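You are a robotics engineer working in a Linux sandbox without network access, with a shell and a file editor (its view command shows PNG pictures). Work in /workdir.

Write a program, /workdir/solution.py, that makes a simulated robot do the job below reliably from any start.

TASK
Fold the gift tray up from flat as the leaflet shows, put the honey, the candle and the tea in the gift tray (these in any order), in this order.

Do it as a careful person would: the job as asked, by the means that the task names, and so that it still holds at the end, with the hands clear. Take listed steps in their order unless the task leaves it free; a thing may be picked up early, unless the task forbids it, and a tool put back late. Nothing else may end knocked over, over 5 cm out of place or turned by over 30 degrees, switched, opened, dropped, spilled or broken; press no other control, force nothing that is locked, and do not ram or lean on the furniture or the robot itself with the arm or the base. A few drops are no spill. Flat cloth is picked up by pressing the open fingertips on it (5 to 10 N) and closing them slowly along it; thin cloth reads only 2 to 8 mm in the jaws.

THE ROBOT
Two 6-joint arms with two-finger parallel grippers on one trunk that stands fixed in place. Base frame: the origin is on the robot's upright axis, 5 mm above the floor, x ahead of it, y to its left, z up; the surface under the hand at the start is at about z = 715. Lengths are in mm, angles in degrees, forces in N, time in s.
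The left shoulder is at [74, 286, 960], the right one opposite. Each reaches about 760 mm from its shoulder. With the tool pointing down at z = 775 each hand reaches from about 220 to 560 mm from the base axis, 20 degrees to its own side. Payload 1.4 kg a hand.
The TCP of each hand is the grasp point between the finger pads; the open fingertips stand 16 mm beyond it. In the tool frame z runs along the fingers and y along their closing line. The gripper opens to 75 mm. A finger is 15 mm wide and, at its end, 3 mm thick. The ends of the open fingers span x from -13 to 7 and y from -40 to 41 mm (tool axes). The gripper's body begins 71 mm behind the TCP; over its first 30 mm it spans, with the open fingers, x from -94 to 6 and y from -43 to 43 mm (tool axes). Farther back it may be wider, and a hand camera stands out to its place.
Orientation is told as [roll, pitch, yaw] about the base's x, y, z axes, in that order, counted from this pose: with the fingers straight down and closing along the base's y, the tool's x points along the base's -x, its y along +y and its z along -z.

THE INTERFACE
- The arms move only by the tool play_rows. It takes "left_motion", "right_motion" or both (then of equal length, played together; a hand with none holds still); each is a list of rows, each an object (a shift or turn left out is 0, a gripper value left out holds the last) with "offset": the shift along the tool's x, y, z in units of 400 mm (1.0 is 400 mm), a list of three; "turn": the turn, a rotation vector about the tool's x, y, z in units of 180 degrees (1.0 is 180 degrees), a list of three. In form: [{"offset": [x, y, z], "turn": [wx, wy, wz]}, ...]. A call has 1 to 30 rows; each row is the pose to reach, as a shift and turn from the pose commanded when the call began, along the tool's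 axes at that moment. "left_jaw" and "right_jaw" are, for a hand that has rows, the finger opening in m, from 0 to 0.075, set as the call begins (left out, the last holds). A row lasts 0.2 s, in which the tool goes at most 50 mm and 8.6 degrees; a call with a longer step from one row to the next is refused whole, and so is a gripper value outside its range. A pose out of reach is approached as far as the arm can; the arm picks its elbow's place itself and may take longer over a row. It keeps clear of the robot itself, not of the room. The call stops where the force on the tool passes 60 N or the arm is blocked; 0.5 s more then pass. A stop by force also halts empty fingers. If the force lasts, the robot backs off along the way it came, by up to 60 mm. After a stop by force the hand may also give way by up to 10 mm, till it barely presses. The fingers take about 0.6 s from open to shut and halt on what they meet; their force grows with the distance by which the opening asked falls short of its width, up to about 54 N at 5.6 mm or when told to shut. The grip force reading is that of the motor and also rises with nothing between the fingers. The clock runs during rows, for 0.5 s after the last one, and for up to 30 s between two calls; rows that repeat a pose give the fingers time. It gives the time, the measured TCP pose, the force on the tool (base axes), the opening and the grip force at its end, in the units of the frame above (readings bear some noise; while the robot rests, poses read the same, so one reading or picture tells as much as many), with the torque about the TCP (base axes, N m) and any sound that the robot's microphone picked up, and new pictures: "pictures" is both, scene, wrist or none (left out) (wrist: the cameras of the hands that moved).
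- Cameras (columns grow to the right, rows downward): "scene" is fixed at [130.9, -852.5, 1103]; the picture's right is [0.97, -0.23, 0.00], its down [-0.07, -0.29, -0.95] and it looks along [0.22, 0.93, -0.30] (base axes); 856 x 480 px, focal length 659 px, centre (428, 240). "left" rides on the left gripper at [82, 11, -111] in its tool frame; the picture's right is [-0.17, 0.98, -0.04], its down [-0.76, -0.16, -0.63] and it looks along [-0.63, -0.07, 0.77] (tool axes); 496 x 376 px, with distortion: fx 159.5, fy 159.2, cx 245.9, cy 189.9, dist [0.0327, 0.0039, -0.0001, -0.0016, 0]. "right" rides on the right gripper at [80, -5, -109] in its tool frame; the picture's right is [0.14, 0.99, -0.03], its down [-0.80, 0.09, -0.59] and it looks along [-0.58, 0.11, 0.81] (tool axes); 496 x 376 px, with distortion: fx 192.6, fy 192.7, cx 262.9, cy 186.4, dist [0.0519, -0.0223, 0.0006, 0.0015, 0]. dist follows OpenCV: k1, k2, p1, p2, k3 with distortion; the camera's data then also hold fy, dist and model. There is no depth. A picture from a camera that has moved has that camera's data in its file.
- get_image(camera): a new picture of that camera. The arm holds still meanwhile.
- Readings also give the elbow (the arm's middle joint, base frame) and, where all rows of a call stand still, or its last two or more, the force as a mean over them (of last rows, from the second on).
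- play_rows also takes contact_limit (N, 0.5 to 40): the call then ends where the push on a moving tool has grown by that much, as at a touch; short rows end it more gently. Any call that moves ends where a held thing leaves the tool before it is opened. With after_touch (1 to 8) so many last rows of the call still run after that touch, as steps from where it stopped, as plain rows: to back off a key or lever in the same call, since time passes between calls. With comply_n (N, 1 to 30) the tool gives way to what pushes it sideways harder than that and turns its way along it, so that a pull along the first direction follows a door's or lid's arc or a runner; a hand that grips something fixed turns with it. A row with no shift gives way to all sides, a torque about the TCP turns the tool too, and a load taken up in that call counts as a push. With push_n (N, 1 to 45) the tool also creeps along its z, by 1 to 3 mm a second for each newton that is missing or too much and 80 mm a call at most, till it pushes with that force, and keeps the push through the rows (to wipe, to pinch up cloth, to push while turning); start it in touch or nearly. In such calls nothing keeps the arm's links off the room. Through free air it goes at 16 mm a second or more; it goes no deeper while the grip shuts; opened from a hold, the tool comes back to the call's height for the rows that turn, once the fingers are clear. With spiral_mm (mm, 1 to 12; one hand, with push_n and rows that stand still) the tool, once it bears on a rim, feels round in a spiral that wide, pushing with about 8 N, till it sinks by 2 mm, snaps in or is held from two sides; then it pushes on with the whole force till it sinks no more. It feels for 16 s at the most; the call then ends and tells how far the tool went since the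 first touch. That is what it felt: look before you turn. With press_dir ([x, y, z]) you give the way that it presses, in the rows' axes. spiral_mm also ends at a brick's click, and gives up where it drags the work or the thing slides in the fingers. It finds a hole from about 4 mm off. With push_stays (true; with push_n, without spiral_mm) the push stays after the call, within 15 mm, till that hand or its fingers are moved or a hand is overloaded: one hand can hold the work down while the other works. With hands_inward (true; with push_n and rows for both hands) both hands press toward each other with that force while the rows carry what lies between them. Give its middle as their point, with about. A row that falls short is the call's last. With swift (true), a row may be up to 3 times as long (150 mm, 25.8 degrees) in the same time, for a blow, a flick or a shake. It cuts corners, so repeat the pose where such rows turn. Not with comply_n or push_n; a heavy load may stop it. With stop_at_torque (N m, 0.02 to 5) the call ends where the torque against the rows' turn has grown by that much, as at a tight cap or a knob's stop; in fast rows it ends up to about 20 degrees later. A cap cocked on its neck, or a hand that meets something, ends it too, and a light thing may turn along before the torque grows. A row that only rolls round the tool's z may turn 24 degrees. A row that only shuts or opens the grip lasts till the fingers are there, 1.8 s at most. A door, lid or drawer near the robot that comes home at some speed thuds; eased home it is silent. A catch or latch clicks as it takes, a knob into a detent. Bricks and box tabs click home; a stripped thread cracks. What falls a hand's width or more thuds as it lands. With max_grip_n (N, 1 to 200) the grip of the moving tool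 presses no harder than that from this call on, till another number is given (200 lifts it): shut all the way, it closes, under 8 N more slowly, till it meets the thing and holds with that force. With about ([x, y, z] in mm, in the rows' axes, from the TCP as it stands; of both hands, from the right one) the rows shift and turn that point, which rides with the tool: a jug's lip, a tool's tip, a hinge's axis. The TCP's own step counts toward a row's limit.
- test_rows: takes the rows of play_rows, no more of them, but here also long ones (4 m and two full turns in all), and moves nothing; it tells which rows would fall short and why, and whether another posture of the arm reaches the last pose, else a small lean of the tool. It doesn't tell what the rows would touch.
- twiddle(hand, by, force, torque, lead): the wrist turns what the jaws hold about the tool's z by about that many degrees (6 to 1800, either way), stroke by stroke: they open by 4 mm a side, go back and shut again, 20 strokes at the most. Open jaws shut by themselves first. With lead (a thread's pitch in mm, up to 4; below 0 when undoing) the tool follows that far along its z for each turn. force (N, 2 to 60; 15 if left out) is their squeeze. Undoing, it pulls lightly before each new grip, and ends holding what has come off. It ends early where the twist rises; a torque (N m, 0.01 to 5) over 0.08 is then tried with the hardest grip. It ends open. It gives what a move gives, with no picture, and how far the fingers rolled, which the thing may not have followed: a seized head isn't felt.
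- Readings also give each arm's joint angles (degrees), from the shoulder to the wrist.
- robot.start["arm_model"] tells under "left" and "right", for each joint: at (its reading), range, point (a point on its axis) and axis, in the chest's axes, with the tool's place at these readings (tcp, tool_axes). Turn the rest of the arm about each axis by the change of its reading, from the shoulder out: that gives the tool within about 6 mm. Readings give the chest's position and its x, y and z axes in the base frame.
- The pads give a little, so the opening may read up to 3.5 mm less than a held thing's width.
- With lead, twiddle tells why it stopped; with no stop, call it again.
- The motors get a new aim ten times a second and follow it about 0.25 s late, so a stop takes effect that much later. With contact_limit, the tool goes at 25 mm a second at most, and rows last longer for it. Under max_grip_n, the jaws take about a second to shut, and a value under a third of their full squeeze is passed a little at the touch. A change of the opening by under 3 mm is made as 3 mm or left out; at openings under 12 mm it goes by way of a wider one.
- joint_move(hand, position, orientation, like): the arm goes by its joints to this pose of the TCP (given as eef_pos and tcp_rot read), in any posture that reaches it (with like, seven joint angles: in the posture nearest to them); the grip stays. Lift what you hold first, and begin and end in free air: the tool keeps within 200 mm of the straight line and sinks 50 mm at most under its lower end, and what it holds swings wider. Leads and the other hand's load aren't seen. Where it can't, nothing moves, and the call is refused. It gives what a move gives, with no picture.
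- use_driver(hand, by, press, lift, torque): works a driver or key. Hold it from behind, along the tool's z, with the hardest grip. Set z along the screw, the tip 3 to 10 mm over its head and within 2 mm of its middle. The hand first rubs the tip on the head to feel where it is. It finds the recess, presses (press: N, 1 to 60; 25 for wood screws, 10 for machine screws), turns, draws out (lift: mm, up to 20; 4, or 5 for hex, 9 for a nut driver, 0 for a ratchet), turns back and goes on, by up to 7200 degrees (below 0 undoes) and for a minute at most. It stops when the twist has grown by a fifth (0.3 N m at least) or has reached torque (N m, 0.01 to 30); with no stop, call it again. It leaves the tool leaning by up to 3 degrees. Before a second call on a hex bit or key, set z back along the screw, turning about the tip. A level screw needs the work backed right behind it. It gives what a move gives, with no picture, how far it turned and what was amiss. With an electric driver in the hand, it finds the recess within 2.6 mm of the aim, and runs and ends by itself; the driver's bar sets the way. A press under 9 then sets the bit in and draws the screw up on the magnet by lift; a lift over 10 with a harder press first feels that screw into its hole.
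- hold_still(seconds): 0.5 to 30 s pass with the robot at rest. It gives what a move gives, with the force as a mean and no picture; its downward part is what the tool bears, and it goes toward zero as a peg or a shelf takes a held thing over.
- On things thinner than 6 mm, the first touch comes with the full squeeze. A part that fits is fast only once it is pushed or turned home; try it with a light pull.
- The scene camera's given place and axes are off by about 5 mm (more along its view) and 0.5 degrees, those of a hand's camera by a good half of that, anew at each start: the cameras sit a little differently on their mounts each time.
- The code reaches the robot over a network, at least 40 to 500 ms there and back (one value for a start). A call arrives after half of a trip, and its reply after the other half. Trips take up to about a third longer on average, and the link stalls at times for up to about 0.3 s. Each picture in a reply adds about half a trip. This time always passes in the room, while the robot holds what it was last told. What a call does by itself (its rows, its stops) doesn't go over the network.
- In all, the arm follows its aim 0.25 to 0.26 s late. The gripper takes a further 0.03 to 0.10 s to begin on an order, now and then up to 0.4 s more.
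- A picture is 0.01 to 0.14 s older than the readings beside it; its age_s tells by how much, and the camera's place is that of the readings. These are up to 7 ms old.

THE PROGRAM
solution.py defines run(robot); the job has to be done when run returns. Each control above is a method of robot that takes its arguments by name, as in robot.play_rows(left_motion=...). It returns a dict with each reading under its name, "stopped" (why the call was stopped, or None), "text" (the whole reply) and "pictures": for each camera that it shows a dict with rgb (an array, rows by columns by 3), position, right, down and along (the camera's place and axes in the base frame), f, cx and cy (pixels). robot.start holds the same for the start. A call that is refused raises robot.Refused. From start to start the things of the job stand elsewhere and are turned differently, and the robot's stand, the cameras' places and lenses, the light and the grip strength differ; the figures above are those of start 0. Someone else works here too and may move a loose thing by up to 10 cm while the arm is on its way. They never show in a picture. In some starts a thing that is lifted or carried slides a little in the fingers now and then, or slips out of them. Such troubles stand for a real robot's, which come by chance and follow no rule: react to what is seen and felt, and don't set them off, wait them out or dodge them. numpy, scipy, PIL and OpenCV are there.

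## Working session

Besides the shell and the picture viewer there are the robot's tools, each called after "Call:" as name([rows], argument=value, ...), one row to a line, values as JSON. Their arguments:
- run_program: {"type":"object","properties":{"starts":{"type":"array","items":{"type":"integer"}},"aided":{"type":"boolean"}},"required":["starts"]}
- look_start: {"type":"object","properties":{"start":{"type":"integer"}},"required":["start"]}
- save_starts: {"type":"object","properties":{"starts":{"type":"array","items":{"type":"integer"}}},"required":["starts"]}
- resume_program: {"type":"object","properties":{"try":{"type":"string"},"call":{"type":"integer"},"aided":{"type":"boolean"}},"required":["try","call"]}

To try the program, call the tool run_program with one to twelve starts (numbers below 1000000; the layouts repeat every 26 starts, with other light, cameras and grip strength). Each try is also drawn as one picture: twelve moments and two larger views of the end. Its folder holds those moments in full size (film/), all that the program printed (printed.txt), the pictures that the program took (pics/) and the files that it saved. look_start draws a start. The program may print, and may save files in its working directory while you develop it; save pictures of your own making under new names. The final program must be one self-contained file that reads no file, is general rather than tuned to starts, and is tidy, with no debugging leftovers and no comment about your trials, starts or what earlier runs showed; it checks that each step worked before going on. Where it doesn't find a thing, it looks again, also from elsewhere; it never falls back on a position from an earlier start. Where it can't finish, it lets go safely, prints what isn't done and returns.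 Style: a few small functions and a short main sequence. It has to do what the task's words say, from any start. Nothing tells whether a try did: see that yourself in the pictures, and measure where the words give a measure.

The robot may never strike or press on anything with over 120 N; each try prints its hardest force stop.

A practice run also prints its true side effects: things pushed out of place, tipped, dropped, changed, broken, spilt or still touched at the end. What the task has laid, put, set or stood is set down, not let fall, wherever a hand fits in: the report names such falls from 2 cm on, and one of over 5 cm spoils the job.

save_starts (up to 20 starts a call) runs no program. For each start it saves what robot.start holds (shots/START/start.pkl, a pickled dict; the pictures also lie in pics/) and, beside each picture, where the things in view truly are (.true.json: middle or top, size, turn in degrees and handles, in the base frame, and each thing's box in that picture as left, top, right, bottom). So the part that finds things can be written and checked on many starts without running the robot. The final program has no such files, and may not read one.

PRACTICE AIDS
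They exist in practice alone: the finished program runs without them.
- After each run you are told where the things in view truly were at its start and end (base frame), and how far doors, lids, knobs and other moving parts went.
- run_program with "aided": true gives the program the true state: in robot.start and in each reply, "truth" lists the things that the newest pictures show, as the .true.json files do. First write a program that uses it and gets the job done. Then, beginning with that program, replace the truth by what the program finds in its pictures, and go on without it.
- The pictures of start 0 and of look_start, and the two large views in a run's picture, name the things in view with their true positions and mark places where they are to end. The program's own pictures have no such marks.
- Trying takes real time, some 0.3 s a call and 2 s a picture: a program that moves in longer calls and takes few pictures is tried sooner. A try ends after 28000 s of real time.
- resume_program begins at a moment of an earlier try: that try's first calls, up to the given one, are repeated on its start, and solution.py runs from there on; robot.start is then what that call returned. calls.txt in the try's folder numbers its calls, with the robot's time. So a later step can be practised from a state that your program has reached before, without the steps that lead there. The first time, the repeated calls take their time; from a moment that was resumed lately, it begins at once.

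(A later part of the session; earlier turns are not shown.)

```bash
cd /workdir && cat src/2_arm.py
```

```text
# ---------------------------------------------------------------- the arms

JOINTS = [0, 1, 3, 4, 5, 6]
STIFFNESS = np.radians([80e3, 80e3, 80e3, 10e3, 10e3, 10e3])  # of the motors, N mm a degree
FLEX = np.array([0.12, 0.11, 0.09, 0.1, 0.37, 0.45]) / 1000  # beyond the motors, degrees a N mm
MOST_GIVE = 170
TIP = pose((1, 0, 16))
# Balls that fill a finger (x, z, radius) and the palm, wrist and camera (x, y, z, radius), from the fingertips.
FINGER = np.array([(4, -2, 2), (3, -14, 2.5), (3, -28, 3.3), (0, -42, 6), (-3, -56, 9), (-6, -70, 12), (-5, -2, 2),
                   (-15, -14, 2.5), (-26, -28, 3.3), (-36, -42, 5), (-50, -56, 6), (-70, -68, 7), (-88, -74, 7)])
PALM = np.array([(x, y, -92, 12) for x in (-85, -58, -32, -5) for y in (-31, 0, 31)]
                + [(-45, 0, z, 31) for z in (-130, -158, -186)] + [(50, 0, -118, 10), (95, 0, -132, 22)])


def forward(side, q):
    """The TCP's pose, the joints' axes and a point on each of them."""
    links = [((60, 300 * side, 960), (0, 0, -side)), ((20.1, 0, 0), (0, 1, 0)), ((0, 0, 264), (0, 1, 0)),
             ((-60, 0, 245), (0, 1, 0)), ((0, 0, 74.4), (-side, 0, 0)), ((0, 0, 0), (0, 0, -side))]
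    T, axes, points = np.eye(4), [], []
    for (offset, axis), angle in zip(links, q - np.array([0, 0, 0, 0, 90, 0])):
        T = T @ pose(offset, np.multiply(axis, angle))
        axes.append(T[:3, :3] @ axis)
        points.append(T[:3, 3])
    return T @ pose((44, 0, 166)), np.array(axes), np.array(points)


def inverse(side, T):
    """The joint angles for a pose of the TCP; out of reach, the elbow comes out straight."""
    wrist = apply(T, (-44, 0, -166)) - (60, 300 * side, 960)
    R = pose(turn=(0, 0, -bearing(wrist))) @ T
    pitch = bearing((R[2, 2], R[0, 2])) % 360
    r, z = norm(wrist[:2]) - 20.1 - 74.4 * sin(pitch), wrist[2] - 74.4 * cos(pitch)
    upper, fore = 264, np.hypot(60, 245)
    bend = np.degrees(np.arccos(np.clip((r * r + z * z - upper ** 2 - fore ** 2) / (2 * upper * fore), -1, 1)))
    shoulder = bearing((z, r)) - bearing((upper + fore * cos(bend), fore * sin(bend)))
    elbow = bend + bearing((245, 60))
    return np.array([-side * bearing(wrist), shoulder, elbow, pitch - shoulder - elbow,
                     90 + side * bearing((norm(R[1, :2]), R[1, 2])), -side * bearing((R[1, 1], R[1, 0]))])


def fingers(width):
    x, z, r = FINGER.T
    return np.vstack([np.c_[x, side * (width / 2 + r), z, r] for side in (1, -1)])


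class Key:
    """A pose on a stroke, with the opening there and the push (force, moment) that the fingertips exert.

    jaw is the opening asked for, if less than width. With rest=0 the move flows on into the next key.
    load is the item in the jaws, placed from the fingertips.
    """

    def __init__(self, T, width=0, push=(0, 0, 0), jaw=None, grip=200, rest=1, speed=60, exact=False, load=None):
        self.T, self.width, self.push, self.load = T, width, np.r_[push, 0.0, 0.0, 0.0][:6], load
        self.jaw, self.grip = width if jaw is None else jaw, grip
        self.rest, self.speed, self.exact = rest, speed, exact


class Arm:
    """One soft arm: takes true fingertip poses and allows for its joints' errors, sag and friction."""

    def __init__(self, robot, name, pair):
        self.robot, self.name, self.pair = robot, name, pair
        self.side = 1 if name == "left" else -1
        self.foot = pose((60, 300 * self.side, 920))
        self.limits = np.array(robot.start["arm_model"][name]["range"])[JOINTS]
        self.limits[2, 0] = 25
        self.error = np.zeros(18)  # of the joints' zeros, the foot's pose and the camera's pose
        self.clicks, self.adrift = 0, True
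        self.note(robot.start)
        self.take_up()
        self.mount = inv(self.reading @ TIP) @ camera_pose(robot.start["pictures"][name])

    def note(self, reply):
        turn = Rotation.from_euler("xyz", reply[self.name + "_tcp_rot"], degrees=True).as_rotvec()
        self.reading = pose(reply[self.name + "_eef_pos"], np.degrees(turn)) @ hand((0, 0, 0), 0)
        self.q = inverse(self.side, self.reading)
        self.width, self.squeeze = reply[self.name + "_gripper_width"], reply[self.name + "_gripper_force"]
        self.reply = reply

    def take_up(self):
        """Take the pose that is read for the one commanded."""
        self.sent, self.goal, self.motor = self.reading, self.q, self.q
        self.sense, self.trim, self.push = np.zeros(6), np.zeros(6), np.zeros(6)

    def anchor(self):
        """Command the pose that is read, so that later rows start from a known pose."""
        reply = self.robot.joint_move(hand=self.name, position=self.reply[self.name + "_eef_pos"],
                                      orientation=self.reply[self.name + "_tcp_rot"],
                                      like=self.reply[self.name + "_joint angles"])
        self.take_up()
        self.note(reply)
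        self.adrift = False

    def let_go(self, height):
        """Stop pushing, open unless shut and rise straight up to this height, from wherever a stop has left the hand."""
        width = max(self.width + 16, 64) * (self.width > 1)
        for rise in (0, 1):
            self.anchor()
            with suppress(Setback):
                T = self.target()
                self.follow([Key(raised(T, rise * max(0, height - T[2, 3])), width)])
        self.anchor()

    def torque(self, q, push, point=TIP):
        """The joints' torques for a push, cut down where the arm would give so far that it counts as blocked."""
        T, axes, points = forward(self.side, q)
        levers = np.cross(axes, (T @ point)[:3, 3] - points)
        torque = levers @ push[:3] + axes @ push[3:]
        return torque * MOST_GIVE / max(MOST_GIVE, norm(np.radians(torque / STIFFNESS) @ levers))

    def sag(self, q):
        return FLEX * self.torque(q, np.array([0, 0, -15, 0, 0, 0]), pose((-35, 0, -130)))

    def stance(self, error):
        return self.foot @ twist(error[6:12]) @ inv(self.foot)

    def tip(self, q, error=None):
        """Where the fingertips truly are when the joints read q."""
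        error = self.error if error is None else error
        return self.stance(error) @ forward(self.side, q + error[:6] + self.sag(q))[0] @ TIP

    def eye(self, q, error):
        return self.tip(q, error) @ self.mount @ twist(error[12:])

    def posture(self, T):
        """The true joint angles with the fingertips at T."""
        return inverse(self.side, inv(self.stance(self.error)) @ T @ inv(TIP))

    def joints(self, T):
        q = self.posture(T) - self.error[:6]
        return q - self.sag(q)

    def strained(self, key):
        """Where the fingertips would go if nothing bore the key's push."""
        q = self.joints(key.T)
        return self.tip(q + self.torque(q, key.push) * (FLEX + 1 / STIFFNESS))

    def margin(self, T):
        q = self.posture(T) - self.error[:6]
        return min((q - self.limits[:, 0]).min(), (self.limits[:, 1] - q).min())

    def target(self):
        return self.tip(self.goal)

    def here(self):
        return self.tip(self.q - FLEX * self.torque(self.q, self.push))

    def bears_on(self, T):
        return self.push.any() and steps(self.target(), T, 15, 8) == 1

    def balls(self, T, width, load=None):
        """Balls that fill the fingers, palm, wrist, camera, wrist motor and forearm, in that order, and the load."""
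        _, axes, points = forward(self.side, self.posture(T))
        body = np.vstack([fingers(width), PALM])
        body[:, :3] = apply(T, body[:, :3])
        motor = [(*(points[4] + self.side * axes[4] * s), r) for s, r in ((40, 31), (72, 36))]
        forearm = [(*p, 38) for p in np.linspace(points[3], points[2], 6)]
        return np.vstack([body, motor, forearm] + [(*p, 0) for p in (apply(T, load.corners()) if load else [])])

    def command(self, q, push):
        """The TCP pose to ask for, so that the joints come to rest at q under this push."""
        torque = self.torque(q, push)
        motor = q + FLEX * torque
        self.sense = np.clip(self.sense + (motor - self.motor) / 0.1, -1, 1)
        self.goal, self.push, self.motor = q, push, motor
        points = forward(self.side, q)[2]
        friction = np.array([0.4, norm((points[4] - points[1])[:2]) / 300, 0.8, 0.7, 0.62, 0.62])
        aim = motor + self.sense * friction + self.trim + torque / STIFFNESS
        return forward(self.side, np.clip(aim, *(self.limits + (1, -1)).T))[0]

    def play(self, track, key=None):
        """Go through a list of (joint angles, push), one row or more for each, with the jaws set as for key."""
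        poses = [self.sent]
        for q, push in track:
            A, B = poses[-1], self.command(q, push)
            n = steps(A, B, 48, 8.3)
            poses += [blend(A, B, (i + 1) / n) for i in range(n)]
        for i in range(1, len(poses), 30):
            shifts = inv(self.sent) @ np.array(poses[i:i + 30])
            call = {self.name + "_motion": [{"offset": (T[:3, 3] / 400).tolist(), "turn": (rotvec(T) / 180).tolist()}
                                            for T in shifts]}
            if key:
                call.update({self.name + "_jaw": float(np.clip(key.jaw, 0, 75)) / 1000, "max_grip_n": key.grip})
            self.note(self.robot.play_rows(**call))
            self.sent = poses[i:i + 30][-1]
            self.clicks += self.reply["text"].count("click")
            if self.reply["stopped"] or "out of reach" in self.reply["text"]:
                return self.halted(track, key)

    def halted(self, track, key):
        """A stop has halted both arms on this track; go on only if it was card that slid off a pad."""
        for arm in self.pair:
            arm.note(self.reply)
            arm.take_up()
            arm.adrift = True
        if "held thing" not in self.reply["text"] or not key or key.load:
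            raise Setback(self.reply["stopped"] or "the %s arm fell short of a pose" % self.name)
        self.play(track[1 + np.argmin([norm(q - self.q) for q, _ in track]):], key)

    def follow(self, keys):
        """Move through the keys in straight lines."""
        track, T, push = [], self.target(), self.push
        for key in keys:
            presses = key.push[2] < -20 <= push[2] or key.jaw < key.width and not key.load
            if presses and (self.here() - self.target())[2, 3] > 14:
                self.adrift = True
                raise Setback("the %s hand is held up above the place where it is to press" % self.name)
            n = steps(T, key.T, key.speed / 5, min(key.speed / 12, 7))
            for i in range(1, n + key.rest + 1):
                share = min(1, i / min(3, n + key.rest))
                track.append((self.joints(blend(T, key.T, min(1, i / n))), push + share * (key.push - push)))
            T, push = key.T, key.push
            if key.rest:
                self.play(track, key)
                track = []
            if key.exact:
                self.settle()

    def close_on(self, key):
        """Close step by step till the fingers halt, and give that setting: in one go they overshoot and crush a carton."""
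        for jaw in np.arange(self.width - 4, 20, -3.2):
            self.play([(self.goal, self.push)] * 2, Key(key.T, jaw, grip=key.grip))
            if self.width > jaw + 4:
                return jaw
        raise Setback("there is nothing between the fingers")

    def settle(self):
        """Work off what friction has left between the goal and the reading."""
        for _ in range(3):
            if distance(self.here(), self.target()) > 1.2:
                miss = self.motor - self.q
                short = miss * self.sense > 0
                self.trim = np.clip(self.trim + np.where(short, miss, 0), -1, 1)
                self.sense = np.where(~short & (np.abs(miss) > 0.1), 0.8 * np.sign(miss), self.sense)
                self.play([(self.goal, self.push)] * 2)
```

```bash
cd /workdir && cat src/4_vision.py && cat src/5_look.py
```

```text
# ---------------------------------------------------------------- seeing

CELL = 5
GRID = np.dstack(np.mgrid[50:900:CELL, -700:700:CELL])
JAR, CARTON = Solid(np.eye(4), (0, 0, 33), 23), Solid(np.eye(4), (27.5, 20, 37.5))


def camera_pose(picture):
    T = pose(picture["position"])
    T[:3, :3] = Rotation.from_matrix(np.transpose([picture[k] for k in ("right", "down", "along")])).as_matrix()
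    return T


def blur(image, sigma):
    return cv2.GaussianBlur(np.float32(image), (0, 0), sigma)


def ramp(value, low, high):
    return np.clip((value - low) / (high - low), 0, 1)


class View:
    """An undistorted picture from the pose T. covers hide parts of it; the patches tops are mostly table and card."""

    def __init__(self, picture, T, covers, tops):
        self.T = T
        self.K = np.array([[picture["f"], 0, picture["cx"] - 0.5],
                           [0, picture.get("fy", picture["f"]), picture["cy"] - 0.5], [0, 0, 1]])
        rgb = np.float32(picture["rgb"])
        rgb = cv2.undistort(np.dstack([rgb, np.ones_like(rgb[..., 0])]), self.K, np.float64(picture.get("dist", [0] * 5)))
        self.rgb, self.size = rgb[..., :3], np.array(rgb.shape[1::-1])
        self.hidden = np.maximum(rgb[..., 3] < 0.99, self.draw([(P, 1) for P in covers]))
        self.sort_colours(tops)

    def sort_colours(self, tops):
        """Balance the colours so that the table is grey, then rate each pixel from 0 to 1 for each colour."""
        def redness(rgb):
            r, g, b = cv2.split(rgb)
            return (r - g - 0.7 * np.maximum(g - b, 0)) / (r + 80)

        top = self.draw([(P, 1) for P in tops]) > self.hidden
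        top |= top.sum() < 2000
        red = redness(self.rgb)
        table = top & (red < max(0.6 * np.percentile(red[top], 90), np.percentile(red[top], 10), 0.17))
        self.balanced = self.rgb * np.float32(65 / (1 + np.median(self.rgb[table], axis=0)))
        r, g, b = cv2.split(self.balanced)
        red = redness(self.balanced)
        self.red = ramp(red / np.median(np.r_[red[top & (red > 0.1)], [0.25] * 200]), 0.2, 0.8)
        self.yellow = ramp((np.minimum(r, (r + g) / 2) - b) / (g + 80), 0.12, 0.26) * (1 - self.red)
        self.green = ramp((g - np.maximum(r, b)) / (g + 80), 0.03, 0.08) * (1 - self.yellow)
        self.bright = ramp(g, 90, 125) * (1 - self.red)

    def pixels(self, P):
        return (P / np.maximum(P[..., 2:], 1)) @ self.K[:2].T

    def draw(self, shapes, scale=1):
        """Paint (convex body, value) pairs as the camera would see them, at 1 / scale of its size."""
        size, M = self.size // scale, inv(self.T)
        canvas = np.zeros(3 * size[::-1], np.uint8)
        for points, value in shapes:
            P = apply(M, points)
            if P[:, 2].min() < 5:
                a, b = P[P[:, 2] >= 5][:, None], P[P[:, 2] < 5]
                P = np.vstack([a[:, 0], *(a + (b - a) * (a[..., 2:] - 5) / (a[..., 2:] - b[:, 2:]))])
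            if len(P):
                corners = np.int32((self.pixels(P) + 0.5) * 24 / scale - 3.5)
                cv2.fillConvexPoly(canvas, cv2.convexHull(corners), int(255 * value), shift=3)
        return cv2.resize(canvas, size.tolist(), interpolation=cv2.INTER_AREA) / np.float32(255)

    def shows(self, points):
        """How far each point is in sight, from 0 to 1."""
        uv = np.float32(np.clip(self.pixels(apply(inv(self.T), points)), -9, 9999))
        return cv2.remap(np.float32(1 - self.hidden), uv[None], None, cv2.INTER_LINEAR)[0]

    def overhead(self, image, z):
        """The image laid out on the level z of the grid, and where that is in sight."""
        P = apply(inv(self.T), np.dstack([GRID, np.full(GRID.shape[:2], z)]))
        seen = np.float32(np.dstack([image * (1 - self.hidden), 1 - self.hidden]))
        return cv2.remap(seen, np.float32(np.clip(self.pixels(P), -9, 9999)), None, cv2.INTER_LINEAR)


class Evidence:
    """What a view says about where a thing shows: not where it is hidden, nor where look-alikes are."""

    def __init__(self, view, seen, hidden, alike, maybe=0):
        self.view = view
        low = seen * (1 - view.hidden) * (1 - view.draw([(P, 1) for P in alike]))
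        high = np.minimum(1, seen + maybe + view.hidden + view.draw([(P, 1) for P in hidden]))
        self.bounds = {s: [blur(cv2.resize(np.float32(b), (view.size // s).tolist(), interpolation=cv2.INTER_AREA), 1)
                           for b in (low, high)] for s in (1, 2, 4, 8)}

    def miss(self, shapes, scale):
        drawn = blur(self.view.draw(shapes, scale), 1)
        return (drawn - np.clip(drawn, *self.bounds[scale])).ravel()


def refine(miss, spread, scales):
    """The changes (mm or degrees, expected within spread) that make miss(changes, scale) least, coarse to fine."""
    x, prior = np.zeros(len(spread)), 6 / np.square(spread)
    for scale in scales:
        for _ in range(6):
            J = np.array([miss(x + d, scale) - miss(x - d, scale) for d in np.eye(len(x)) * scale / 2]) / scale
            step = np.linalg.solve(J @ J.T + np.diag(prior), J @ miss(x, scale) + prior * x)
            x -= step
            if np.abs(step).max() < 0.25 * scale:
                break
    return x


def tray_miss(evidence, tray, scale):
    return evidence.miss(tray.shapes(evidence.view.T[:3, 3]), scale)


def best_tray(evidence, trays, scale):
    return min(trays, key=lambda tray: norm(tray_miss(evidence, tray, scale)))


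def fit_tray(evidence, tray, spread, creases, scales):
    """Fit the tray's pose and the creases, each given with its spread."""
    def changed(x):
        return tray.moved(tray.T @ twist(x)).bent({n: tray.angles[n] + d for n, d in zip(creases, x[6:])})

    return changed(refine(lambda x, s: tray_miss(evidence, changed(x), s), [*spread, *creases.values()], scales))


def seek_creases(evidence, tray, name):
    """The likeliest angles of a panel that has been worked on and of those that hang on it."""
    if "outer" in name:
        grid = product(range(0, 101, 10), range(0, 91, 15), (0, 30, 60, 90, 110))
    elif "ear" in name:
        grid = product(range(-50, 125, 4))
    else:  # a hard crease bends a wall's ears back
        grid = [(a, b, b) for a in range(0, 105, 4) for b in range(0, -49 if a > 75 else -1, -8)]
    return best_tray(evidence, (tray.bent(dict(zip(family(name), angles))) for angles in grid), 2)


def seek_tray(evidence, tray, reach, swivel):
    """The tray's likeliest place within this shift and turn."""
    shifts, turns = np.arange(-reach, reach + 1, 30), np.arange(-swivel, swivel + 1, 15)
    return best_tray(evidence, (tray.moved(tray.T @ pose((x, y, 0), (0, 0, a)))
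                                for x, y, a in product(shifts, shifts, turns)), 8)


def misfit(view, shapes, miss):
    """The share of a thing's image and its near surround that disagrees with the picture."""
    drawn = view.draw(shapes, 2)
    in_sight = 1 - cv2.resize(np.float32(view.hidden), drawn.shape[::-1])
    return np.square(miss)[blur(drawn, 3).ravel() > 0.02].sum() / (1 + (drawn * in_sight).sum())


def tray_misfit(evidence, tray):
    return misfit(evidence.view, tray.shapes(evidence.view.T[:3, 3]), tray_miss(evidence, tray, 2))


def level(T):
    return pose(T[:3, 3], (0, 0, bearing(T[:3, 0])))


def mean_map(views, colour, heights):
    """How much of the colour the views show, on average, over each cell of the grid."""
    total = sum(view.overhead(colour(view), z) for view in views for z in heights) / len(heights)
    return total[..., 0] / (total[..., 1] + 0.5)


def find_leaflet(views, tray):
    """The leaflet as a slab that leans back from its foot, the bright edge behind the tray."""
    card = [(Solid(tray.T, (120, 215, 0), 35).corners(), 1)]
    paper = mean_map(views, lambda view: view.bright + view.red * (1 - view.draw(card)), [tray.T[2, 3]])
    found = []
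    for angle in range(-60, 61, 2):
        F = pose(tray.T[:3, 3], (0, 0, angle))
        P = apply(F, np.stack(np.mgrid[90:330:CELL, -550:550:CELL, 0:1], -1)[:, :, 0])
        turned = cv2.remap(np.float32(paper), np.float32(P[..., 1::-1] - GRID[0, 0, ::-1]) / CELL, None, cv2.INTER_LINEAR)
        strip, side = cv2.blur(turned, (420 // CELL, 3)), cv2.blur(turned, (5, 9))
        ends = np.roll(side, 39, 1) + np.roll(side, -39, 1) - np.roll(side, 46, 1) - np.roll(side, -46, 1)
        score = (np.roll(strip, -2, 0) - np.roll(strip, 2, 0) + 0.2 * np.roll(ends, -5, 0))[4:-6, 50:-50]
        found.append((score.max(), angle, *P[4:-6, 50:-50].reshape(-1, 3)[score.argmax()]))
    _, angle, *foot = max(found)
    return Solid(pose(foot, (0, 0, angle)) @ pose(turn=(0, 36.7, 0)) @ pose((1, 0, 146)), (10, 218, 152))


def item_evidence(view, others, tray):
    """Items stand out from the table and the card; where other things show, the picture tells nothing."""
    bodies = [thing.corners() for thing in others]
    walls = [panel.corners() for panel in tray.solids()]
    heart = apply(tray.T, Solid(np.eye(4), (30, 30, 3)).corners())
    return Evidence(view, np.max([view.yellow, view.green, view.bright], 0), bodies + walls, bodies + walls + [heart])


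def item_miss(evidence, item, scale):
    """All of the colour has to lie on the item and all of its top has to show it; its sides may be labelled or dark."""
    P = item.corners()
    whole, top = (evidence.miss([(points, 1)], scale) for points in (P, P[P[:, 2] > P[:, 2].max() - 5]))
    return np.minimum(whole, 0.3 * whole) + 0.7 * np.maximum(top, 0)


def fit_item(evidences, item, loose):
    """Fit an item's place and turn, and if loose the size of a standing one; gives the item and its misfit."""
    def changed(x):
        grown = np.r_[x, 0, 0, 0][3:6] / 2
        T = footing @ pose((x[0], x[1], grown[2]), (0, 0, 3 * x[2])) @ inv(footing) @ item.T
        return Solid(T, item.half + UP * grown, item.radius + grown[0]) if item.radius else Solid(T, item.half + grown)

    def miss(x, scale):
        return np.concatenate([item_miss(e, changed(x), scale) for e in evidences]) / len(evidences) ** 0.5

    footing = item.footing()
    item = changed(refine(miss, (30, 30, 10, 2, 0.7, 3)[:6 if loose else 3], (4, 2, 1)))
    return item, np.median([misfit(e.view, [(item.corners(), 1)], item_miss(e, item, 2)) for e in evidences])


def find_item(views, model, others, tray, limit):
    """An item like model that is none of the others and misfits by less than limit, or None.

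    Round items are yellow and the box is green. A new one stands upright and is of unknown size; one that has been
    seen before may lie on its side.
    """
    def colour(view):
        own = view.yellow if model.radius else view.green - view.yellow / 4
        return own * (1 - view.draw([(thing.corners(), 1) for thing in others]))

    def error(guess, scale=2):
        return sum(norm(item_miss(e, guess, scale)) ** 2 for e in evidences)

    def fitted(posture, foot):
        for _ in range(2):
            guess = min((model.postures(pose(foot, (0, 0, a)))[posture] for a in range(0, 180, 20)), key=error)
            fit = fit_item(evidences, guess, new)
            foot = fit[0].footing()[:3, 3]
        return fit

    z, new = tray.T[2, 3], model in (JAR, CARTON)
    votes = mean_map(views, colour, z + np.array([20, 40, 55]))
    score = (blur(votes, 2) - 2 * blur(votes, 14)) * (norm(GRID, axis=2) < 800)
    for _ in range(4):
        cell = np.unravel_index(score.argmax(), score.shape)
        body = model.postures(pose((*GRID[cell], z)))[0].corners()
        evidences = [item_evidence(view, others, tray) for view in views if view.shows(body).mean() > 0.6]
        if score[cell] > (0.2 if new else 0.08) and evidences:
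            fits = [fitted(posture, (*GRID[cell], z)) for posture in range(1 if new else 2 if model.radius else 3)]
            item, share = min(fits, key=lambda fit: error(fit[0], 1))
            if share < limit and np.abs(item.half - model.half).max() * new < 10 and abs(item.radius - model.radius) < 6:
                return item
        score[norm(GRID - GRID[cell], axis=2) < 50] = 0
    return None


# ---------------------------------------------------------------- looking

# Where the left hand looks at the blank from, to learn its errors: x, y, height, heading and lean; the right one mirrors it.
STATIONS = [(0, 150, 190, 0, 0, 0), (-20, 230, 150, 50, 0, 10), (40, 110, 115, 0, -15, 25), (-30, 140, 115, -45, 0, -15),
            (-20, 110, 115, -90, 25, 0), (30, 50, 115, -90, -30, 10), (20, 60, 110, -10, 0, 0)]
ERROR_SPREAD = np.r_[[3] * 6, 3, 3, 3, 1, 1, 1, 2.5, 2.5, 6, 0.4, 0.4, 0.4]
ROUGH = (40, 40, 25, 5, 5, 15)


def sight_blank(bench, view, reach, swivel):
    """The flat blank as this view alone places it, or None."""
    evidence = bench.tray_evidence(view)
    tray = fit_tray(evidence, seek_tray(evidence, bench.tray, reach, swivel), ROUGH, {}, (8, 4, 2))
    tray = best_tray(evidence, [Tray(tray.T, facing=facing) for facing in (1, -1)], 2)
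    tray = fit_tray(evidence, tray, ROUGH, {}, (1,))
    fits = tray_misfit(evidence, tray) < 0.06 and view.shows(tray.rim()).mean() > 0.2
    return tray if fits else None


def calibrate(bench, sights):
    """Solve for both arms' errors and the blank's pose from (arm, joints, view, blank as seen)."""
    def errors(x, arm):
        return x[:18] if arm is bench.arms[0] else x[18:36]

    def placed(x):
        return pose(x[36:39], (0, 0, x[39]))

    def miss(x):
        misses = [view.pixels(apply(inv(arm.eye(q, errors(x, arm))) @ placed(x), P)) - uv for arm, q, view, P, uv in marks]
        return np.r_[x[:36] * 2 / np.tile(ERROR_SPREAD, 2), np.vstack(misses).ravel()]

    marks, rim = [], Tray(np.eye(4)).rim()[::9]
    for arm, q, view, seen in sights:
        P = rim[view.shows(apply(view.T @ seen, rim)) > 0.5]
        marks.append((arm, q, view, P, view.pixels(apply(seen, P))))
    guess = np.r_[bench.arms[0].error, bench.arms[1].error, bench.tray.T[:3, 3], bearing(bench.tray.T[:3, 0])]
    result = least_squares(miss, guess, max_nfev=12)
    for arm in bench.arms:
        arm.error = errors(result.x, arm)
    bench.tray = bench.tray.moved(placed(result.x))
    for _, _, view, seen in sights:
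        view.T = bench.tray.T @ inv(seen)
    return np.sqrt(np.mean(result.fun ** 2))


def find_blank(bench):
    """Find the blank and the leaflet roughly, from the first pictures or else from higher up."""
    for camera, spot in [("left", None), ("scene", None), ("right", None), ("left", 100), ("right", -100)]:
        if spot:
            arm = bench.arms[camera == "right"]
            bench.park(bench.other(arm))
            bench.hover(arm, (340, spot, 720), 220)
        view = bench.view(camera)
        tray = sight_blank(bench, view, 210, 60)
        if tray:
            bench.tray = tray.moved(level(tray.T))
            view.T = bench.tray.T @ inv(tray.T) @ view.T
            view.sort_colours(bench.tops())
            bench.things["leaflet"] = find_leaflet([view, bench.view("scene")], bench.tray)
            return
    raise Setback("the flat tray is not in sight")


def survey(bench):
    """Look at the blank from all stations: this gives the arms' errors and where everything stands."""
    bench.things.clear()
    find_blank(bench)
    sights, facings = [], []
    for arm in bench.arms:
        bench.park(bench.other(arm))
        for x, y, height, heading, *lean in STATIONS:
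            bench.hover(arm, bench.tray.T[:3, 3] + (x, y * arm.side, 0), height, heading * arm.side, np.multiply(lean, (1, arm.side)))
            view = bench.view(arm.name)
            tray = sight_blank(bench, view, 30, 0)
            if tray:
                sights.append((arm, arm.q, view, inv(view.T) @ tray.T))
                facings.append(tray.facing)
                calibrate(bench, sights)
        if sum(sight[0] is arm for sight in sights) < 4 or calibrate(bench, sights) > 3:
            raise Setback("the views of the flat tray do not agree")
    bench.tray.facing = 1 if sum(facings) > 0 else -1
    views = [sight[2] for sight in sights] + [bench.view("scene")]
    bench.things["leaflet"] = find_leaflet(views, bench.tray)
    find_items(bench, views)
    ahead = level(bench.things["leaflet"].T)[:3, 0]
    on_table = np.vstack([bench.tray.rim()] + [thing.corners() for thing in bench.things.values()])
    bench.brink = np.r_[ahead, -(on_table @ ahead).min()]


def find_items(bench, views):
    """Find each item roughly, then again with its neighbours known. The honey is stouter than the candle."""
    for limit, (name, model) in product((0.3, 0.12), (("tea", CARTON), ("candle", JAR), ("honey", JAR))):
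        bench.things.pop(name, None)
        bench.things[name] = search(bench, model, views, limit)
    stout_first = sorted((bench.things["honey"], bench.things["candle"]), key=lambda item: item.half[2] / item.radius)
    bench.things["honey"], bench.things["candle"] = stout_first


def search(bench, model, views, limit=0.15):
    """Find an item in these views, looking from more places as long as it is missing."""
    for (x, y, heading), side in product(((330, 480, 10), (480, 280, 0), (330, 330, 40), (400, 20, 40)), (1, -1)):
        item = find_item(views, model, list(bench.things.values()), bench.tray, limit)
        if item:
            return item
        arm = bench.arms[side < 0]
        bench.park(bench.other(arm))
        bench.hover(arm, np.array([x, y * side, bench.tray.T[2, 3]]), 170, heading * side)
        views.append(bench.view(arm.name))
    raise Setback("an item is not in sight")


def track(bench, arm, worked=None, load=None):
    """Refit the tray to what the hand's camera sees now; worked names a panel that has been moved."""
    evidence = bench.tray_evidence(bench.view(arm.name, load=load))
    for reach in (0, 30, 120):
        tray = seek_tray(evidence, bench.tray, reach, reach // 4)
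        for _ in range(2 if worked else 0):
            tray = fit_tray(evidence, seek_creases(evidence, tray, worked), (15, 15, 1, 0.3, 0.3, 6), {}, (4,))
        creases = {name: 8 if worked and name in family(worked) else 3
                   for name, angle in tray.angles.items() if angle % 90 or name == worked and name in WALLS}
        tray = fit_tray(evidence, tray, (15, 15, 1.5, 0.5, 0.5, 6), creases, (4, 2, 1))
        if tray_misfit(evidence, tray) < 0.08 + 0.08 * bool(bench.astray and not load):
            bench.tray = tray.moved(level(tray.T)).bent({n: max(0, tray.angles[n]) for n in PANELS if "ear" not in n})
            return
    raise Setback("the tray does not look as expected")


def inspect(bench, arm, worked=None):
    """Look at the tray from above, over the panel that has been worked on, and from higher up if need be."""
    tray = bench.tray
    spot = apply(inv(tray.T), tray.hinge(worked)[:3, 3]) * (0.5, 0.8, 0) if worked else (0, 30 * arm.side, 0)
    for height, turn in ((130, 0), (180, 30), (180, -30)):
        bench.hover(arm, apply(tray.T, spot), height, bearing(tray.T[:3, 0]) + turn)
        with suppress(Setback):
            return track(bench, arm, worked)
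        bench.park(bench.other(arm))
    raise Setback("the tray does not look as expected")
```

```bash
cd /workdir && cat src/5_bench.py src/9_main.py src/debug.py src/state.py; cat exp.py; cat g8.py
```

```text
# ---------------------------------------------------------------- the workplace

CUBE = np.array(list(product((1, -1), repeat=3)))
TIGHT = 0.25  # a clearance under this is worth some trouble to avoid


def rest_pose(arm):
    return hand((290, 345 * arm.side, 930), 0)


def towards_foot(arm, T, lean):
    """A lean of the wrist towards the arm's own foot, which lengthens the reach."""
    way = (arm.foot - T)[:2, 3]
    return lean * way / norm(way)


class Bench:
    """The robot and what it knows of the things on the table."""

    def __init__(self, robot):
        self.robot, self.arms = robot, []
        self.arms += [Arm(robot, name, self.arms) for name in ENDS]
        self.tray, self.things = Tray(pose((380, 0, 720))), {}
        self.tabs = {end + " outer": 0 for end in ENDS}  # how many have clicked into their slots
        self.astray = {}  # items that are no longer where they were last seen
        self.unseen = None  # the arm and panel of a stroke whose outcome has not been looked at
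        self.failed = []  # (arm, stroke) that have not worked
        self.brink = None  # an upright plane behind which there surely is table

    def other(self, arm):
        return self.arms[arm is self.arms[0]]

    def clearance(self, arm, keys, tray, skip, rival):
        """How safely the arm passes these keys: 0 is barely, 1 is with ease. skip names what it may touch."""
        aims = [(arm.strained(key), key.width) for key in keys if key.push.any()]
        score = min([arm.margin(key.T) for key in keys] + [arm.margin(T) + 5 for T, _ in aims]) / 8
        if score < 0:
            return score - 5
        passed = [arm.balls(key.T, key.width, key.load) for key in keys]
        met = passed[-1:] if keys[-1].push.any() else passed  # a holding hand is in place before the other one comes
        A, B = np.vstack(met + [arm.balls(*aim) for aim in aims]), np.vstack(passed)
        scores = [1, score, (TRUNK.gap(A) - 12) / 20, ((B[:, 2] - B[:, 3])[B[:, 3] > 4].min() - tray.T[2, 3]) / 8,
                  ((cdist(A[:, :3], rival[:, :3]) - A[:, 3:] - rival[:, 3]).min() - 10) / 20]
        scores += [(thing.gap(B) - 2) / 15 for name, thing in self.things.items() if name not in skip]
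        self.why = scores + [min([9] + [(panel.gap(B) + 3) / 8 for panel in tray.solids(skip)])]
        return min(self.why)

    def choose(self, options, tray, skip=(), rival=None):
        """The best of (cost, arm, stroke) as (clearance, arm, stroke); a stroke gives the keys for a tray.

        The other arm is taken to be at rest unless rival gives its balls.
        """
        best, choice = -np.inf, None
        resting = {self.other(arm): arm.balls(rest_pose(arm), 0) for arm in self.arms}
        for cost, arm, stroke in sorted(options, key=lambda option: option[0]):
            if 1 - cost <= best:
                break
            clearance = self.clearance(arm, stroke(tray), tray, skip, resting[arm] if rival is None else rival)
            failures = sum(a is arm and s.func is stroke.func and str(s.args) == str(stroke.args) for a, s in self.failed)
            merit = clearance - cost - 0.3 * (clearance < TIGHT) - (clearance < 0) - 0.3 * min(failures, 3)
            if merit > best:
                best, choice = merit, (clearance, arm, stroke)
        return choice

    def travel(self, arm, key, skip=()):
        """Go to the key by the joints, by a higher way if the straight one is tight."""
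        def track(*stops):
            path = []
            for a, b in zip(stops, stops[1:]):
                n = 1 + int(np.abs((b - a) / (3.5, 3.5, 4, 4, 4, 6)).max())
                path += list(np.linspace(a, b, n + 1)[1:])
            return path[:-1] + [end + share * (([start] + path)[-2] - end) for share in (0.4, 0.1, 0, 0)]

        def higher(q, angle):
            return np.clip(q + (0, -angle, 0, angle, 0, 0), arm.limits[:, 0] + 5, arm.limits[:, 1] - 5)

        def ease(path):
            return self.clearance(arm, [Key(arm.tip(q), key.width, load=key.load) for q in path], self.tray, skip, rival)

        start, end, other = arm.goal, arm.joints(key.T), self.other(arm)
        rival, home = other.balls(other.target(), other.width), arm.joints(rest_pose(arm))
        routes = [track(start, end)] + [track(start, higher(start, a), *via, higher(end, a), end)
                                        for via in ([], [home]) for a in (8, 16, 26)]
        enough = min(0.8, ease([start, end]) - 0.1)
        route = next((r for r in routes if ease(r) >= enough), None) or max(routes, key=ease)
        arm.trim = np.zeros(6)
        arm.play([(q, np.zeros(6)) for q in route], key)

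    def release(self, arm):
        """Take the hand off the tray if it is holding it down."""
        if arm.push.any():
            self.send_home(self.other(arm))
            arm.follow([Key(arm.target()), Key(raised(arm.target(), 90), speed=100)])

    def send_home(self, arm):
        if steps(arm.target(), rest_pose(arm), 20, 10) > 1:
            self.travel(arm, Key(rest_pose(arm), arm.width * (arm.width > 1)))

    def park(self, arm):
        self.release(arm)
        self.send_home(arm)

    def recover(self):
        """After a stop: let go, rise clear and take up a known pose again, the working hand before the holding one."""
        for arm in sorted(self.arms, key=lambda arm: arm not in (self.unseen or ())) * 2:
            if arm.adrift or self.unseen and not arm.push.any() and arm.here()[2, 3] < self.tray.T[2, 3] + 70:
                arm.let_go(self.tray.T[2, 3] + 110)

    def view(self, camera, picture=None, near=None, load=None):
        """What a camera sees now (or saw in picture), with the hands and their load masked."""
        picture = picture or self.robot.get_image(camera=camera)["pictures"][camera]
        T, covers = camera_pose(picture), [TRUNK.corners()]
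        for arm in self.arms:
            B = arm.balls(arm.here(), arm.width, load if arm.name == camera else None)
            P = B[:, None, :3] + (1.1 * B[:, None, 3:] + 1.5) * (CUBE @ arm.here()[:3, :3].T)
            parts = np.split(P, (13, 26, 38, 41, 43, 45, 51))
            if arm.name == camera:
                T = arm.eye(arm.q, arm.error)
                del parts[4]
            covers += [np.vstack(part) for part in parts if len(part)]
        return View(picture, T, covers, self.tops(near))

    def tops(self, near=None):
        """Where the table is to be expected: round the tray, or round the item near."""
        if near:
            return [Solid(pose((*near.T[:2, 3], self.tray.T[2, 3])), (0, 0, 0), 130).corners()]
        return [Solid(self.tray.T, (140, 290, 0)).corners()]

    def tray_evidence(self, view):
        bodies = [thing.corners() for thing in self.things.values()]
        return Evidence(view, view.red, bodies, bodies, ramp(blur(view.yellow + view.green, 3), 0.5, 0.7))

    def hover(self, arm, point, height, heading=0, lean=(0, 0)):
        """Bring the arm's camera over a point, as nearly as it can at this height, heading and lean."""
        def stroke(turn, tilt, extra, _):
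            T = hand(point, heading + turn, lean + towards_foot(arm, pose(point), tilt))
            return [Key(raised(pose((*towards_foot(arm, T, 2.5 * tilt), 0)) @ T, height + extra))]

        other = self.other(arm)
        options = [(abs(turn) / 150 + tilt / 80 + extra / 250, arm, partial(stroke, turn, tilt, extra))
                   for turn, tilt, extra in product((0, 25, -25, 50, -50), (0, 10, 20, 30, 45), (0, 40, 90))]
        self.release(arm)
        clearance, _, best = self.choose(options, self.tray, (), other.balls(other.target(), other.width))
        if clearance < 0:
            raise Setback("there is no room for the %s hand to look" % arm.name)
        self.travel(arm, best(self.tray)[0])


# ---------------------------------------------------------------- the job

def withdraw(bench):
    """Take both hands clear of the work."""
    for arm in sorted(bench.arms, key=lambda arm: arm.push.any()) * 2:
        with suppress(Setback, bench.robot.Refused):
            bench.recover()
            bench.park(arm)


def run(robot):
    bench = Bench(robot)
    try:
        repeat(bench, partial(survey, bench), lambda: bench.brink is not None, 3, "find the tray and the three items")
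        fold_tray(bench)
        pack(bench)
        print("Done: the tray is folded and the honey, the candle and the tea stand in it.")
    except GivenUp as step:
        print("Not done: could not %s; the steps after it are left undone." % step)
    withdraw(bench)

LOG = open('log.txt', 'w'); OUT = print
def print(*a, **k): OUT(*a, **k, file=LOG, flush=True)
class Spy:
    def __init__(s, robot):
        s.robot = robot; s.start = robot.start; s.Refused = robot.Refused; s.n = 0; s.truth = {}; s.note(robot.start)
    def note(s, r):
        s.truth.update({t['name'].replace('gift tray ', ''): t for t in r.get('truth') or []}); s.last = r; s.time = r.get('time', getattr(s, 'time', 0))
        for line in r.get('text', '').split('\n'):
            if not line.startswith(('time', 'left_', 'right_', 'chest', 'taken', 'left joints', 'right joints', 'stops so far')): print('#%d TEXT' % s.n, line)
    def __getattr__(s, name):
        def call(**kw):
            s.n += 1; r = getattr(s.robot, name)(**kw); s.note(r); return r
        return call
def wrap(name, after=None, before=None, owner=None):
    f = getattr(owner, name) if owner else globals()[name]
    def g(*a, **k):
        x = before(*a, **k) if before else None; r = None
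        try:
            r = f(*a, **k); return r
        finally:
            if after: after(r, x, *a, **k)
    setattr(owner, name, g) if owner else globals().__setitem__(name, g)
RECORD = []
def on_view(r, x, b, camera, picture=None, near=None, load=None):
    p = b.robot.last['pictures'][camera]; cv2.imwrite('v%04d.png' % b.robot.n, np.ascontiguousarray(p['rgb'][..., ::-1]))
    RECORD.append(dict(n=b.robot.n, camera=camera, picture={k: v for k, v in p.items() if k != 'rgb'}, state=freeze(b), truth=dict(b.robot.truth), load=load and vars(load), by=[f.name for f in traceback.extract_stack()[-6:] if f.name not in ('g', 'on_view')]))
def on_track(r, x, b, arm, worked=None, load=None):
    T = b.robot.truth; RECORD[-1]['worked'] = worked
    if not T: return print('#%d track' % b.robot.n, P(b.tray.T), ' '.join('%s=%d' % (short(n), a) for n, a in b.tray.angles.items() if a))
    print('#%d track' % b.robot.n, tray_report(b.tray, T)); t = true_tray(T); t.T = GAUGE @ t.T
    if HELP and (distance(t.T, b.tray.T) > 10 or max(abs(t.angles[n] - b.tray.angles[n]) for n in PANELS if 'top' not in n and 'inner' not in n) > 12): print('#%d BAD' % b.robot.n); b.tray = t
def on_survey(r, x, b):
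    T = b.robot.truth
    for a in b.arms: print('error', a.error)
    if T:
        print('#%d survey' % b.robot.n, tray_report(b.tray, T), b.tray.facing * true_tray(T).facing)
        GAUGE[:3, 3] = (b.tray.T - true_tray(T).T)[:3, 3]
        for n in GRIPS:
            if n in b.things: print('  ', item_report(b.things[n], T, n))
def on_refit(r, x, b, view, name):
    RECORD[-1]['item'] = name; print('#%d refit' % b.robot.n, name in b.things, item_report({**b.things, **b.astray}[name], b.robot.truth, name))
def on_round(r, x, b):
    for n in x: print('#%d found' % b.robot.n, n in b.things and item_report(b.things[n], b.robot.truth, n), n in b.things and b.things[n].T[2, 2])
def on_perform(b, plan, worked=None):
    print('#%d t%d PLAN' % (b.robot.n, b.robot.time), ' + '.join('%.1f %s %s %s' % (c, a.name[0], s.func.__name__, [x for x in s.args if np.size(x) < 4]) for c, a, s in plan))
DATA = []
def on_play(r, x, arm, track, key=None):
    DATA.append(dict(n=arm.robot.n, side=arm.side, q=arm.q, cmd=inverse(arm.side, arm.sent), goal=arm.goal, motor=arm.motor, push=arm.push, sense=arm.sense, F=arm.reply.get(arm.name + '_mean force', arm.reply[arm.name + '_force']), M=arm.reply[arm.name + '_torque'], J=arm.reply[arm.name + '_joint angles'], w=arm.width, tray=BENCH[0].tray.T))
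    W = inv(BENCH[0].tray.T); p, g = (W @ arm.here())[:3, 3], (W @ arm.target())[:3, 3]; T = arm.robot.truth
    print('   .%d' % arm.robot.n, arm.name[0], p.round().astype(int), 'err', (p - g).round().astype(int), 'F', (W[:3, :3] @ arm.reply[arm.name + '_force']).round().astype(int), 'w', arm.width, 'g', arm.reply[arm.name + '_gripper_force'],
          P(true_tray(T).T) + (' z%d tilt%d ' % (dz, T['gift tray']['tilt']) if abs(dz := (GAUGE @ true_tray(T).T - BENCH[0].tray.T)[2, 3]) > 4 or T['gift tray']['tilt'] > 1 else ' ') + ' '.join('%s=%d' % (short(n), a) for n, a in true_tray(T).angles.items() if abs(a) > 1) + ''.join(' %s=%s' % (n[0].upper(), ','.join('%d' % round(v) for v in [*apply(W @ GAUGE, T[n]['centre']) - (0, 0, T[n]['size'][2] / 2), T[n]['tilt']])) for n in GRIPS if n in T and min(BENCH[0].tabs.values()) > 1) if 'gift tray' in T else '')
STEPS = []
def on_step(b, *a):
    STEPS.append((a[-1], round(b.tray.angles.get(a[-1], 0) / 8)))
    if HELP and a[-1] != 'pack' and STEPS.count(STEPS[-1]) > 3 + 2 * ('outer' in a[-1]): raise RuntimeError('stuck')
    pickle.dump((freeze(b), b.robot.n, b.robot.truth), open('s%d.pkl' % b.robot.n, 'wb')); print('#%d t%d STEP' % (b.robot.n, b.robot.time), a[-1])
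wrap('view', on_view, owner=Bench); wrap('track', on_track); wrap('survey', on_survey); wrap('refit', on_refit); wrap('perform', before=on_perform); wrap('play', on_play, owner=Arm)
wrap('work', before=on_step); wrap('pack_next', before=lambda b: on_step(b, 'pack')); wrap('round_up', on_round, lambda b: list(b.astray))
wrap('calibrate', lambda r, x, b, s: print('cal %d rms %.2f' % (len(s), r)))
BENCH = []; wrap('__init__', lambda r, x, b, robot: BENCH.append(b), owner=Bench)
main = run
def run(robot):
    spy = Spy(robot); t0 = time.process_time()
    try:
        if RESUME:
            d, spy.n, truth = pickle.load(open('/workdir/runs/%s.pkl' % RESUME, 'rb')); spy.truth = {**truth, **spy.truth}
            def init(b, robot):
                vars(b).update(vars(thaw(robot, d))); BENCH.append(b)
                for a in b.arms: a.note(robot.start)
            Bench.__init__ = init
        experiment(Bench(spy)) if 'experiment' in globals() else main(spy)
    except Exception:
        print(traceback.format_exc())
    pickle.dump(RECORD, open('record.pkl', 'wb')); pickle.dump(DATA, open('data.pkl', 'wb')); print('END calls', spy.n, 'time', spy.time, 'cpu %d' % (time.process_time() - t0))
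    OUT(''.join([l[:150].rstrip() + '\n' for l in open('log.txt') if l.startswith(('Trying', 'Done', 'Not done', 'END')) or 'BAD' in l or 'Error' in l][-8:]))

import pickle, traceback, time, copy
np.set_printoptions(precision=1, suppress=True, linewidth=220)
GAUGE = np.eye(4)
def freeze(b):
    b.gauge = GAUGE
    return copy.deepcopy(dict(arms=[{k: v for k, v in vars(a).items() if k not in ('robot', 'reply', 'pair')} for a in b.arms], tray=vars(b.tray), things={n: vars(t) for n, t in b.things.items()}, astray={n: vars(t) for n, t in b.astray.items()},
                rest={k: v for k, v in vars(b).items() if k not in ('robot', 'arms', 'tray', 'things', 'astray', 'unseen', 'failed')}))
def build(c, d):
    o = c.__new__(c); vars(o).update(copy.deepcopy(d)); return o
def thaw(robot, d):
    b = build(Bench, d['rest']); b.robot = robot; b.unseen = None; b.failed = []; b.arms = [build(Arm, a) for a in d['arms']]; b.tray = build(Tray, d['tray']); b.things = {n: build(Solid, t) for n, t in d['things'].items()}
    b.astray = {n: build(Solid, t) for n, t in d.get('astray', {}).items()}; vars(b).setdefault('tabs', {'left outer': 2 * (b.tray.angles['left outer'] > 80), 'right outer': 2 * (b.tray.angles['right outer'] > 80)})
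    b.tray = b.tray.bent({n: 90 for n in PANELS if b.tabs.get(n.split()[0] + ' outer', 0) > 1})
    for a in b.arms: a.robot = robot; a.pair = b.arms
    GAUGE[:] = getattr(b, 'gauge', np.eye(4))
    return b
def true_tray(T):
    t = T['gift tray']; flip = t['yaw'] > 0
    sw = {'left': 'right', 'right': 'left', 'front': 'back', 'back': 'front'} if flip else {}
    sw.update(outer='outer wall', top='wall top', inner='inner wall')
    return Tray(pose(np.array(t['centre']) - [0, 0, 1.5], (0, 0, (t['yaw'] + 180) % 180 - 90)), {n: T.get(' '.join(sw.get(w, w) for w in n.split()), {'now': 0})['now'] for n in PANELS}, 1 - 2 * flip)
def true_item(T, n):
    t = T[n]; h = np.array(t['size']) / 2; F = pose(t['centre'], (0, 0, t['yaw']))
    return Solid(F, h) if n == 'tea' else Solid(F, (0, 0, h[2]), h[0])
def short(n): return ''.join(w[0] for w in n.split()).upper()
def P(T): return '(%d,%d,%d)' % (T[0, 3], T[1, 3], round(bearing(T[:3, 0])))
def tray_report(tray, T):
    t = true_tray(T); D = inv(GAUGE @ t.T) @ tray.T
    return '%s d%s %.1f tilt%d ' % (P(t.T), D[:3, 3], bearing(D[:3, 0]), T['gift tray']['tilt']) + ' '.join('%s=%d%+d' % (short(n), a, round(tray.angles[n] - a)) for n, a in t.angles.items() if abs(a) > 1 or abs(tray.angles[n]) > 1)
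def item_report(s, T, n):
    if n not in T: return '%s %s %s r%d' % (n, P(s.T), s.half * 2, s.radius)
    t = true_item(T, n)
    return '%s %s d%s size%s r%.1f yaw%d tilt%d' % (n, P(t.T), (s.T - GAUGE @ t.T)[:3, 3], 2 * (s.half - t.half), s.radius - t.radius, (bearing(s.T[:3, 0]) - bearing(t.T[:3, 0]) + 90) % 180 - 90 if n == 'tea' else 0, T[n]['tilt'])
def experiment(b):
    b.recover(); survey(b)
    def close_on(s, key):
        for jaw in np.arange(key.width + 4, 25, -0.7):
            for j in (jaw + 5, jaw): s.play([(s.goal, s.push)] * 2, Key(key.T, j))
            print('#%d JAW %.1f w %.1f g %.1f' % (b.robot.n, jaw, s.width, s.squeeze))
            if 'crack' in s.reply['text']: break
        raise Setback('over')
    Arm.close_on = close_on
    take(b, 'tea')
import glob,re,sys
for f in sorted(glob.glob('runs/*/log.txt')):
    if f<'runs/'+sys.argv[1]: continue
    L=open(f).read().split('\n')
    idx=[i for i,l in enumerate(L) if 'refit True tea' in l and L[i+1].startswith('   .') and 'refit' not in L[i-1]]
    if not idx: continue
    out=[]
    for l in L[idx[-1]:idx[-1]+45]:
        m=re.search(r' w ([\d.]+) g ([\d.]+)',l)
        if m and 1<float(m.group(1))<49: out.append('%s/%s'%m.groups())
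        if 'TEXT' in l: out.append(l[10:40])
        if 'STEP' in l: break
    print(f[5:17],*out)
```

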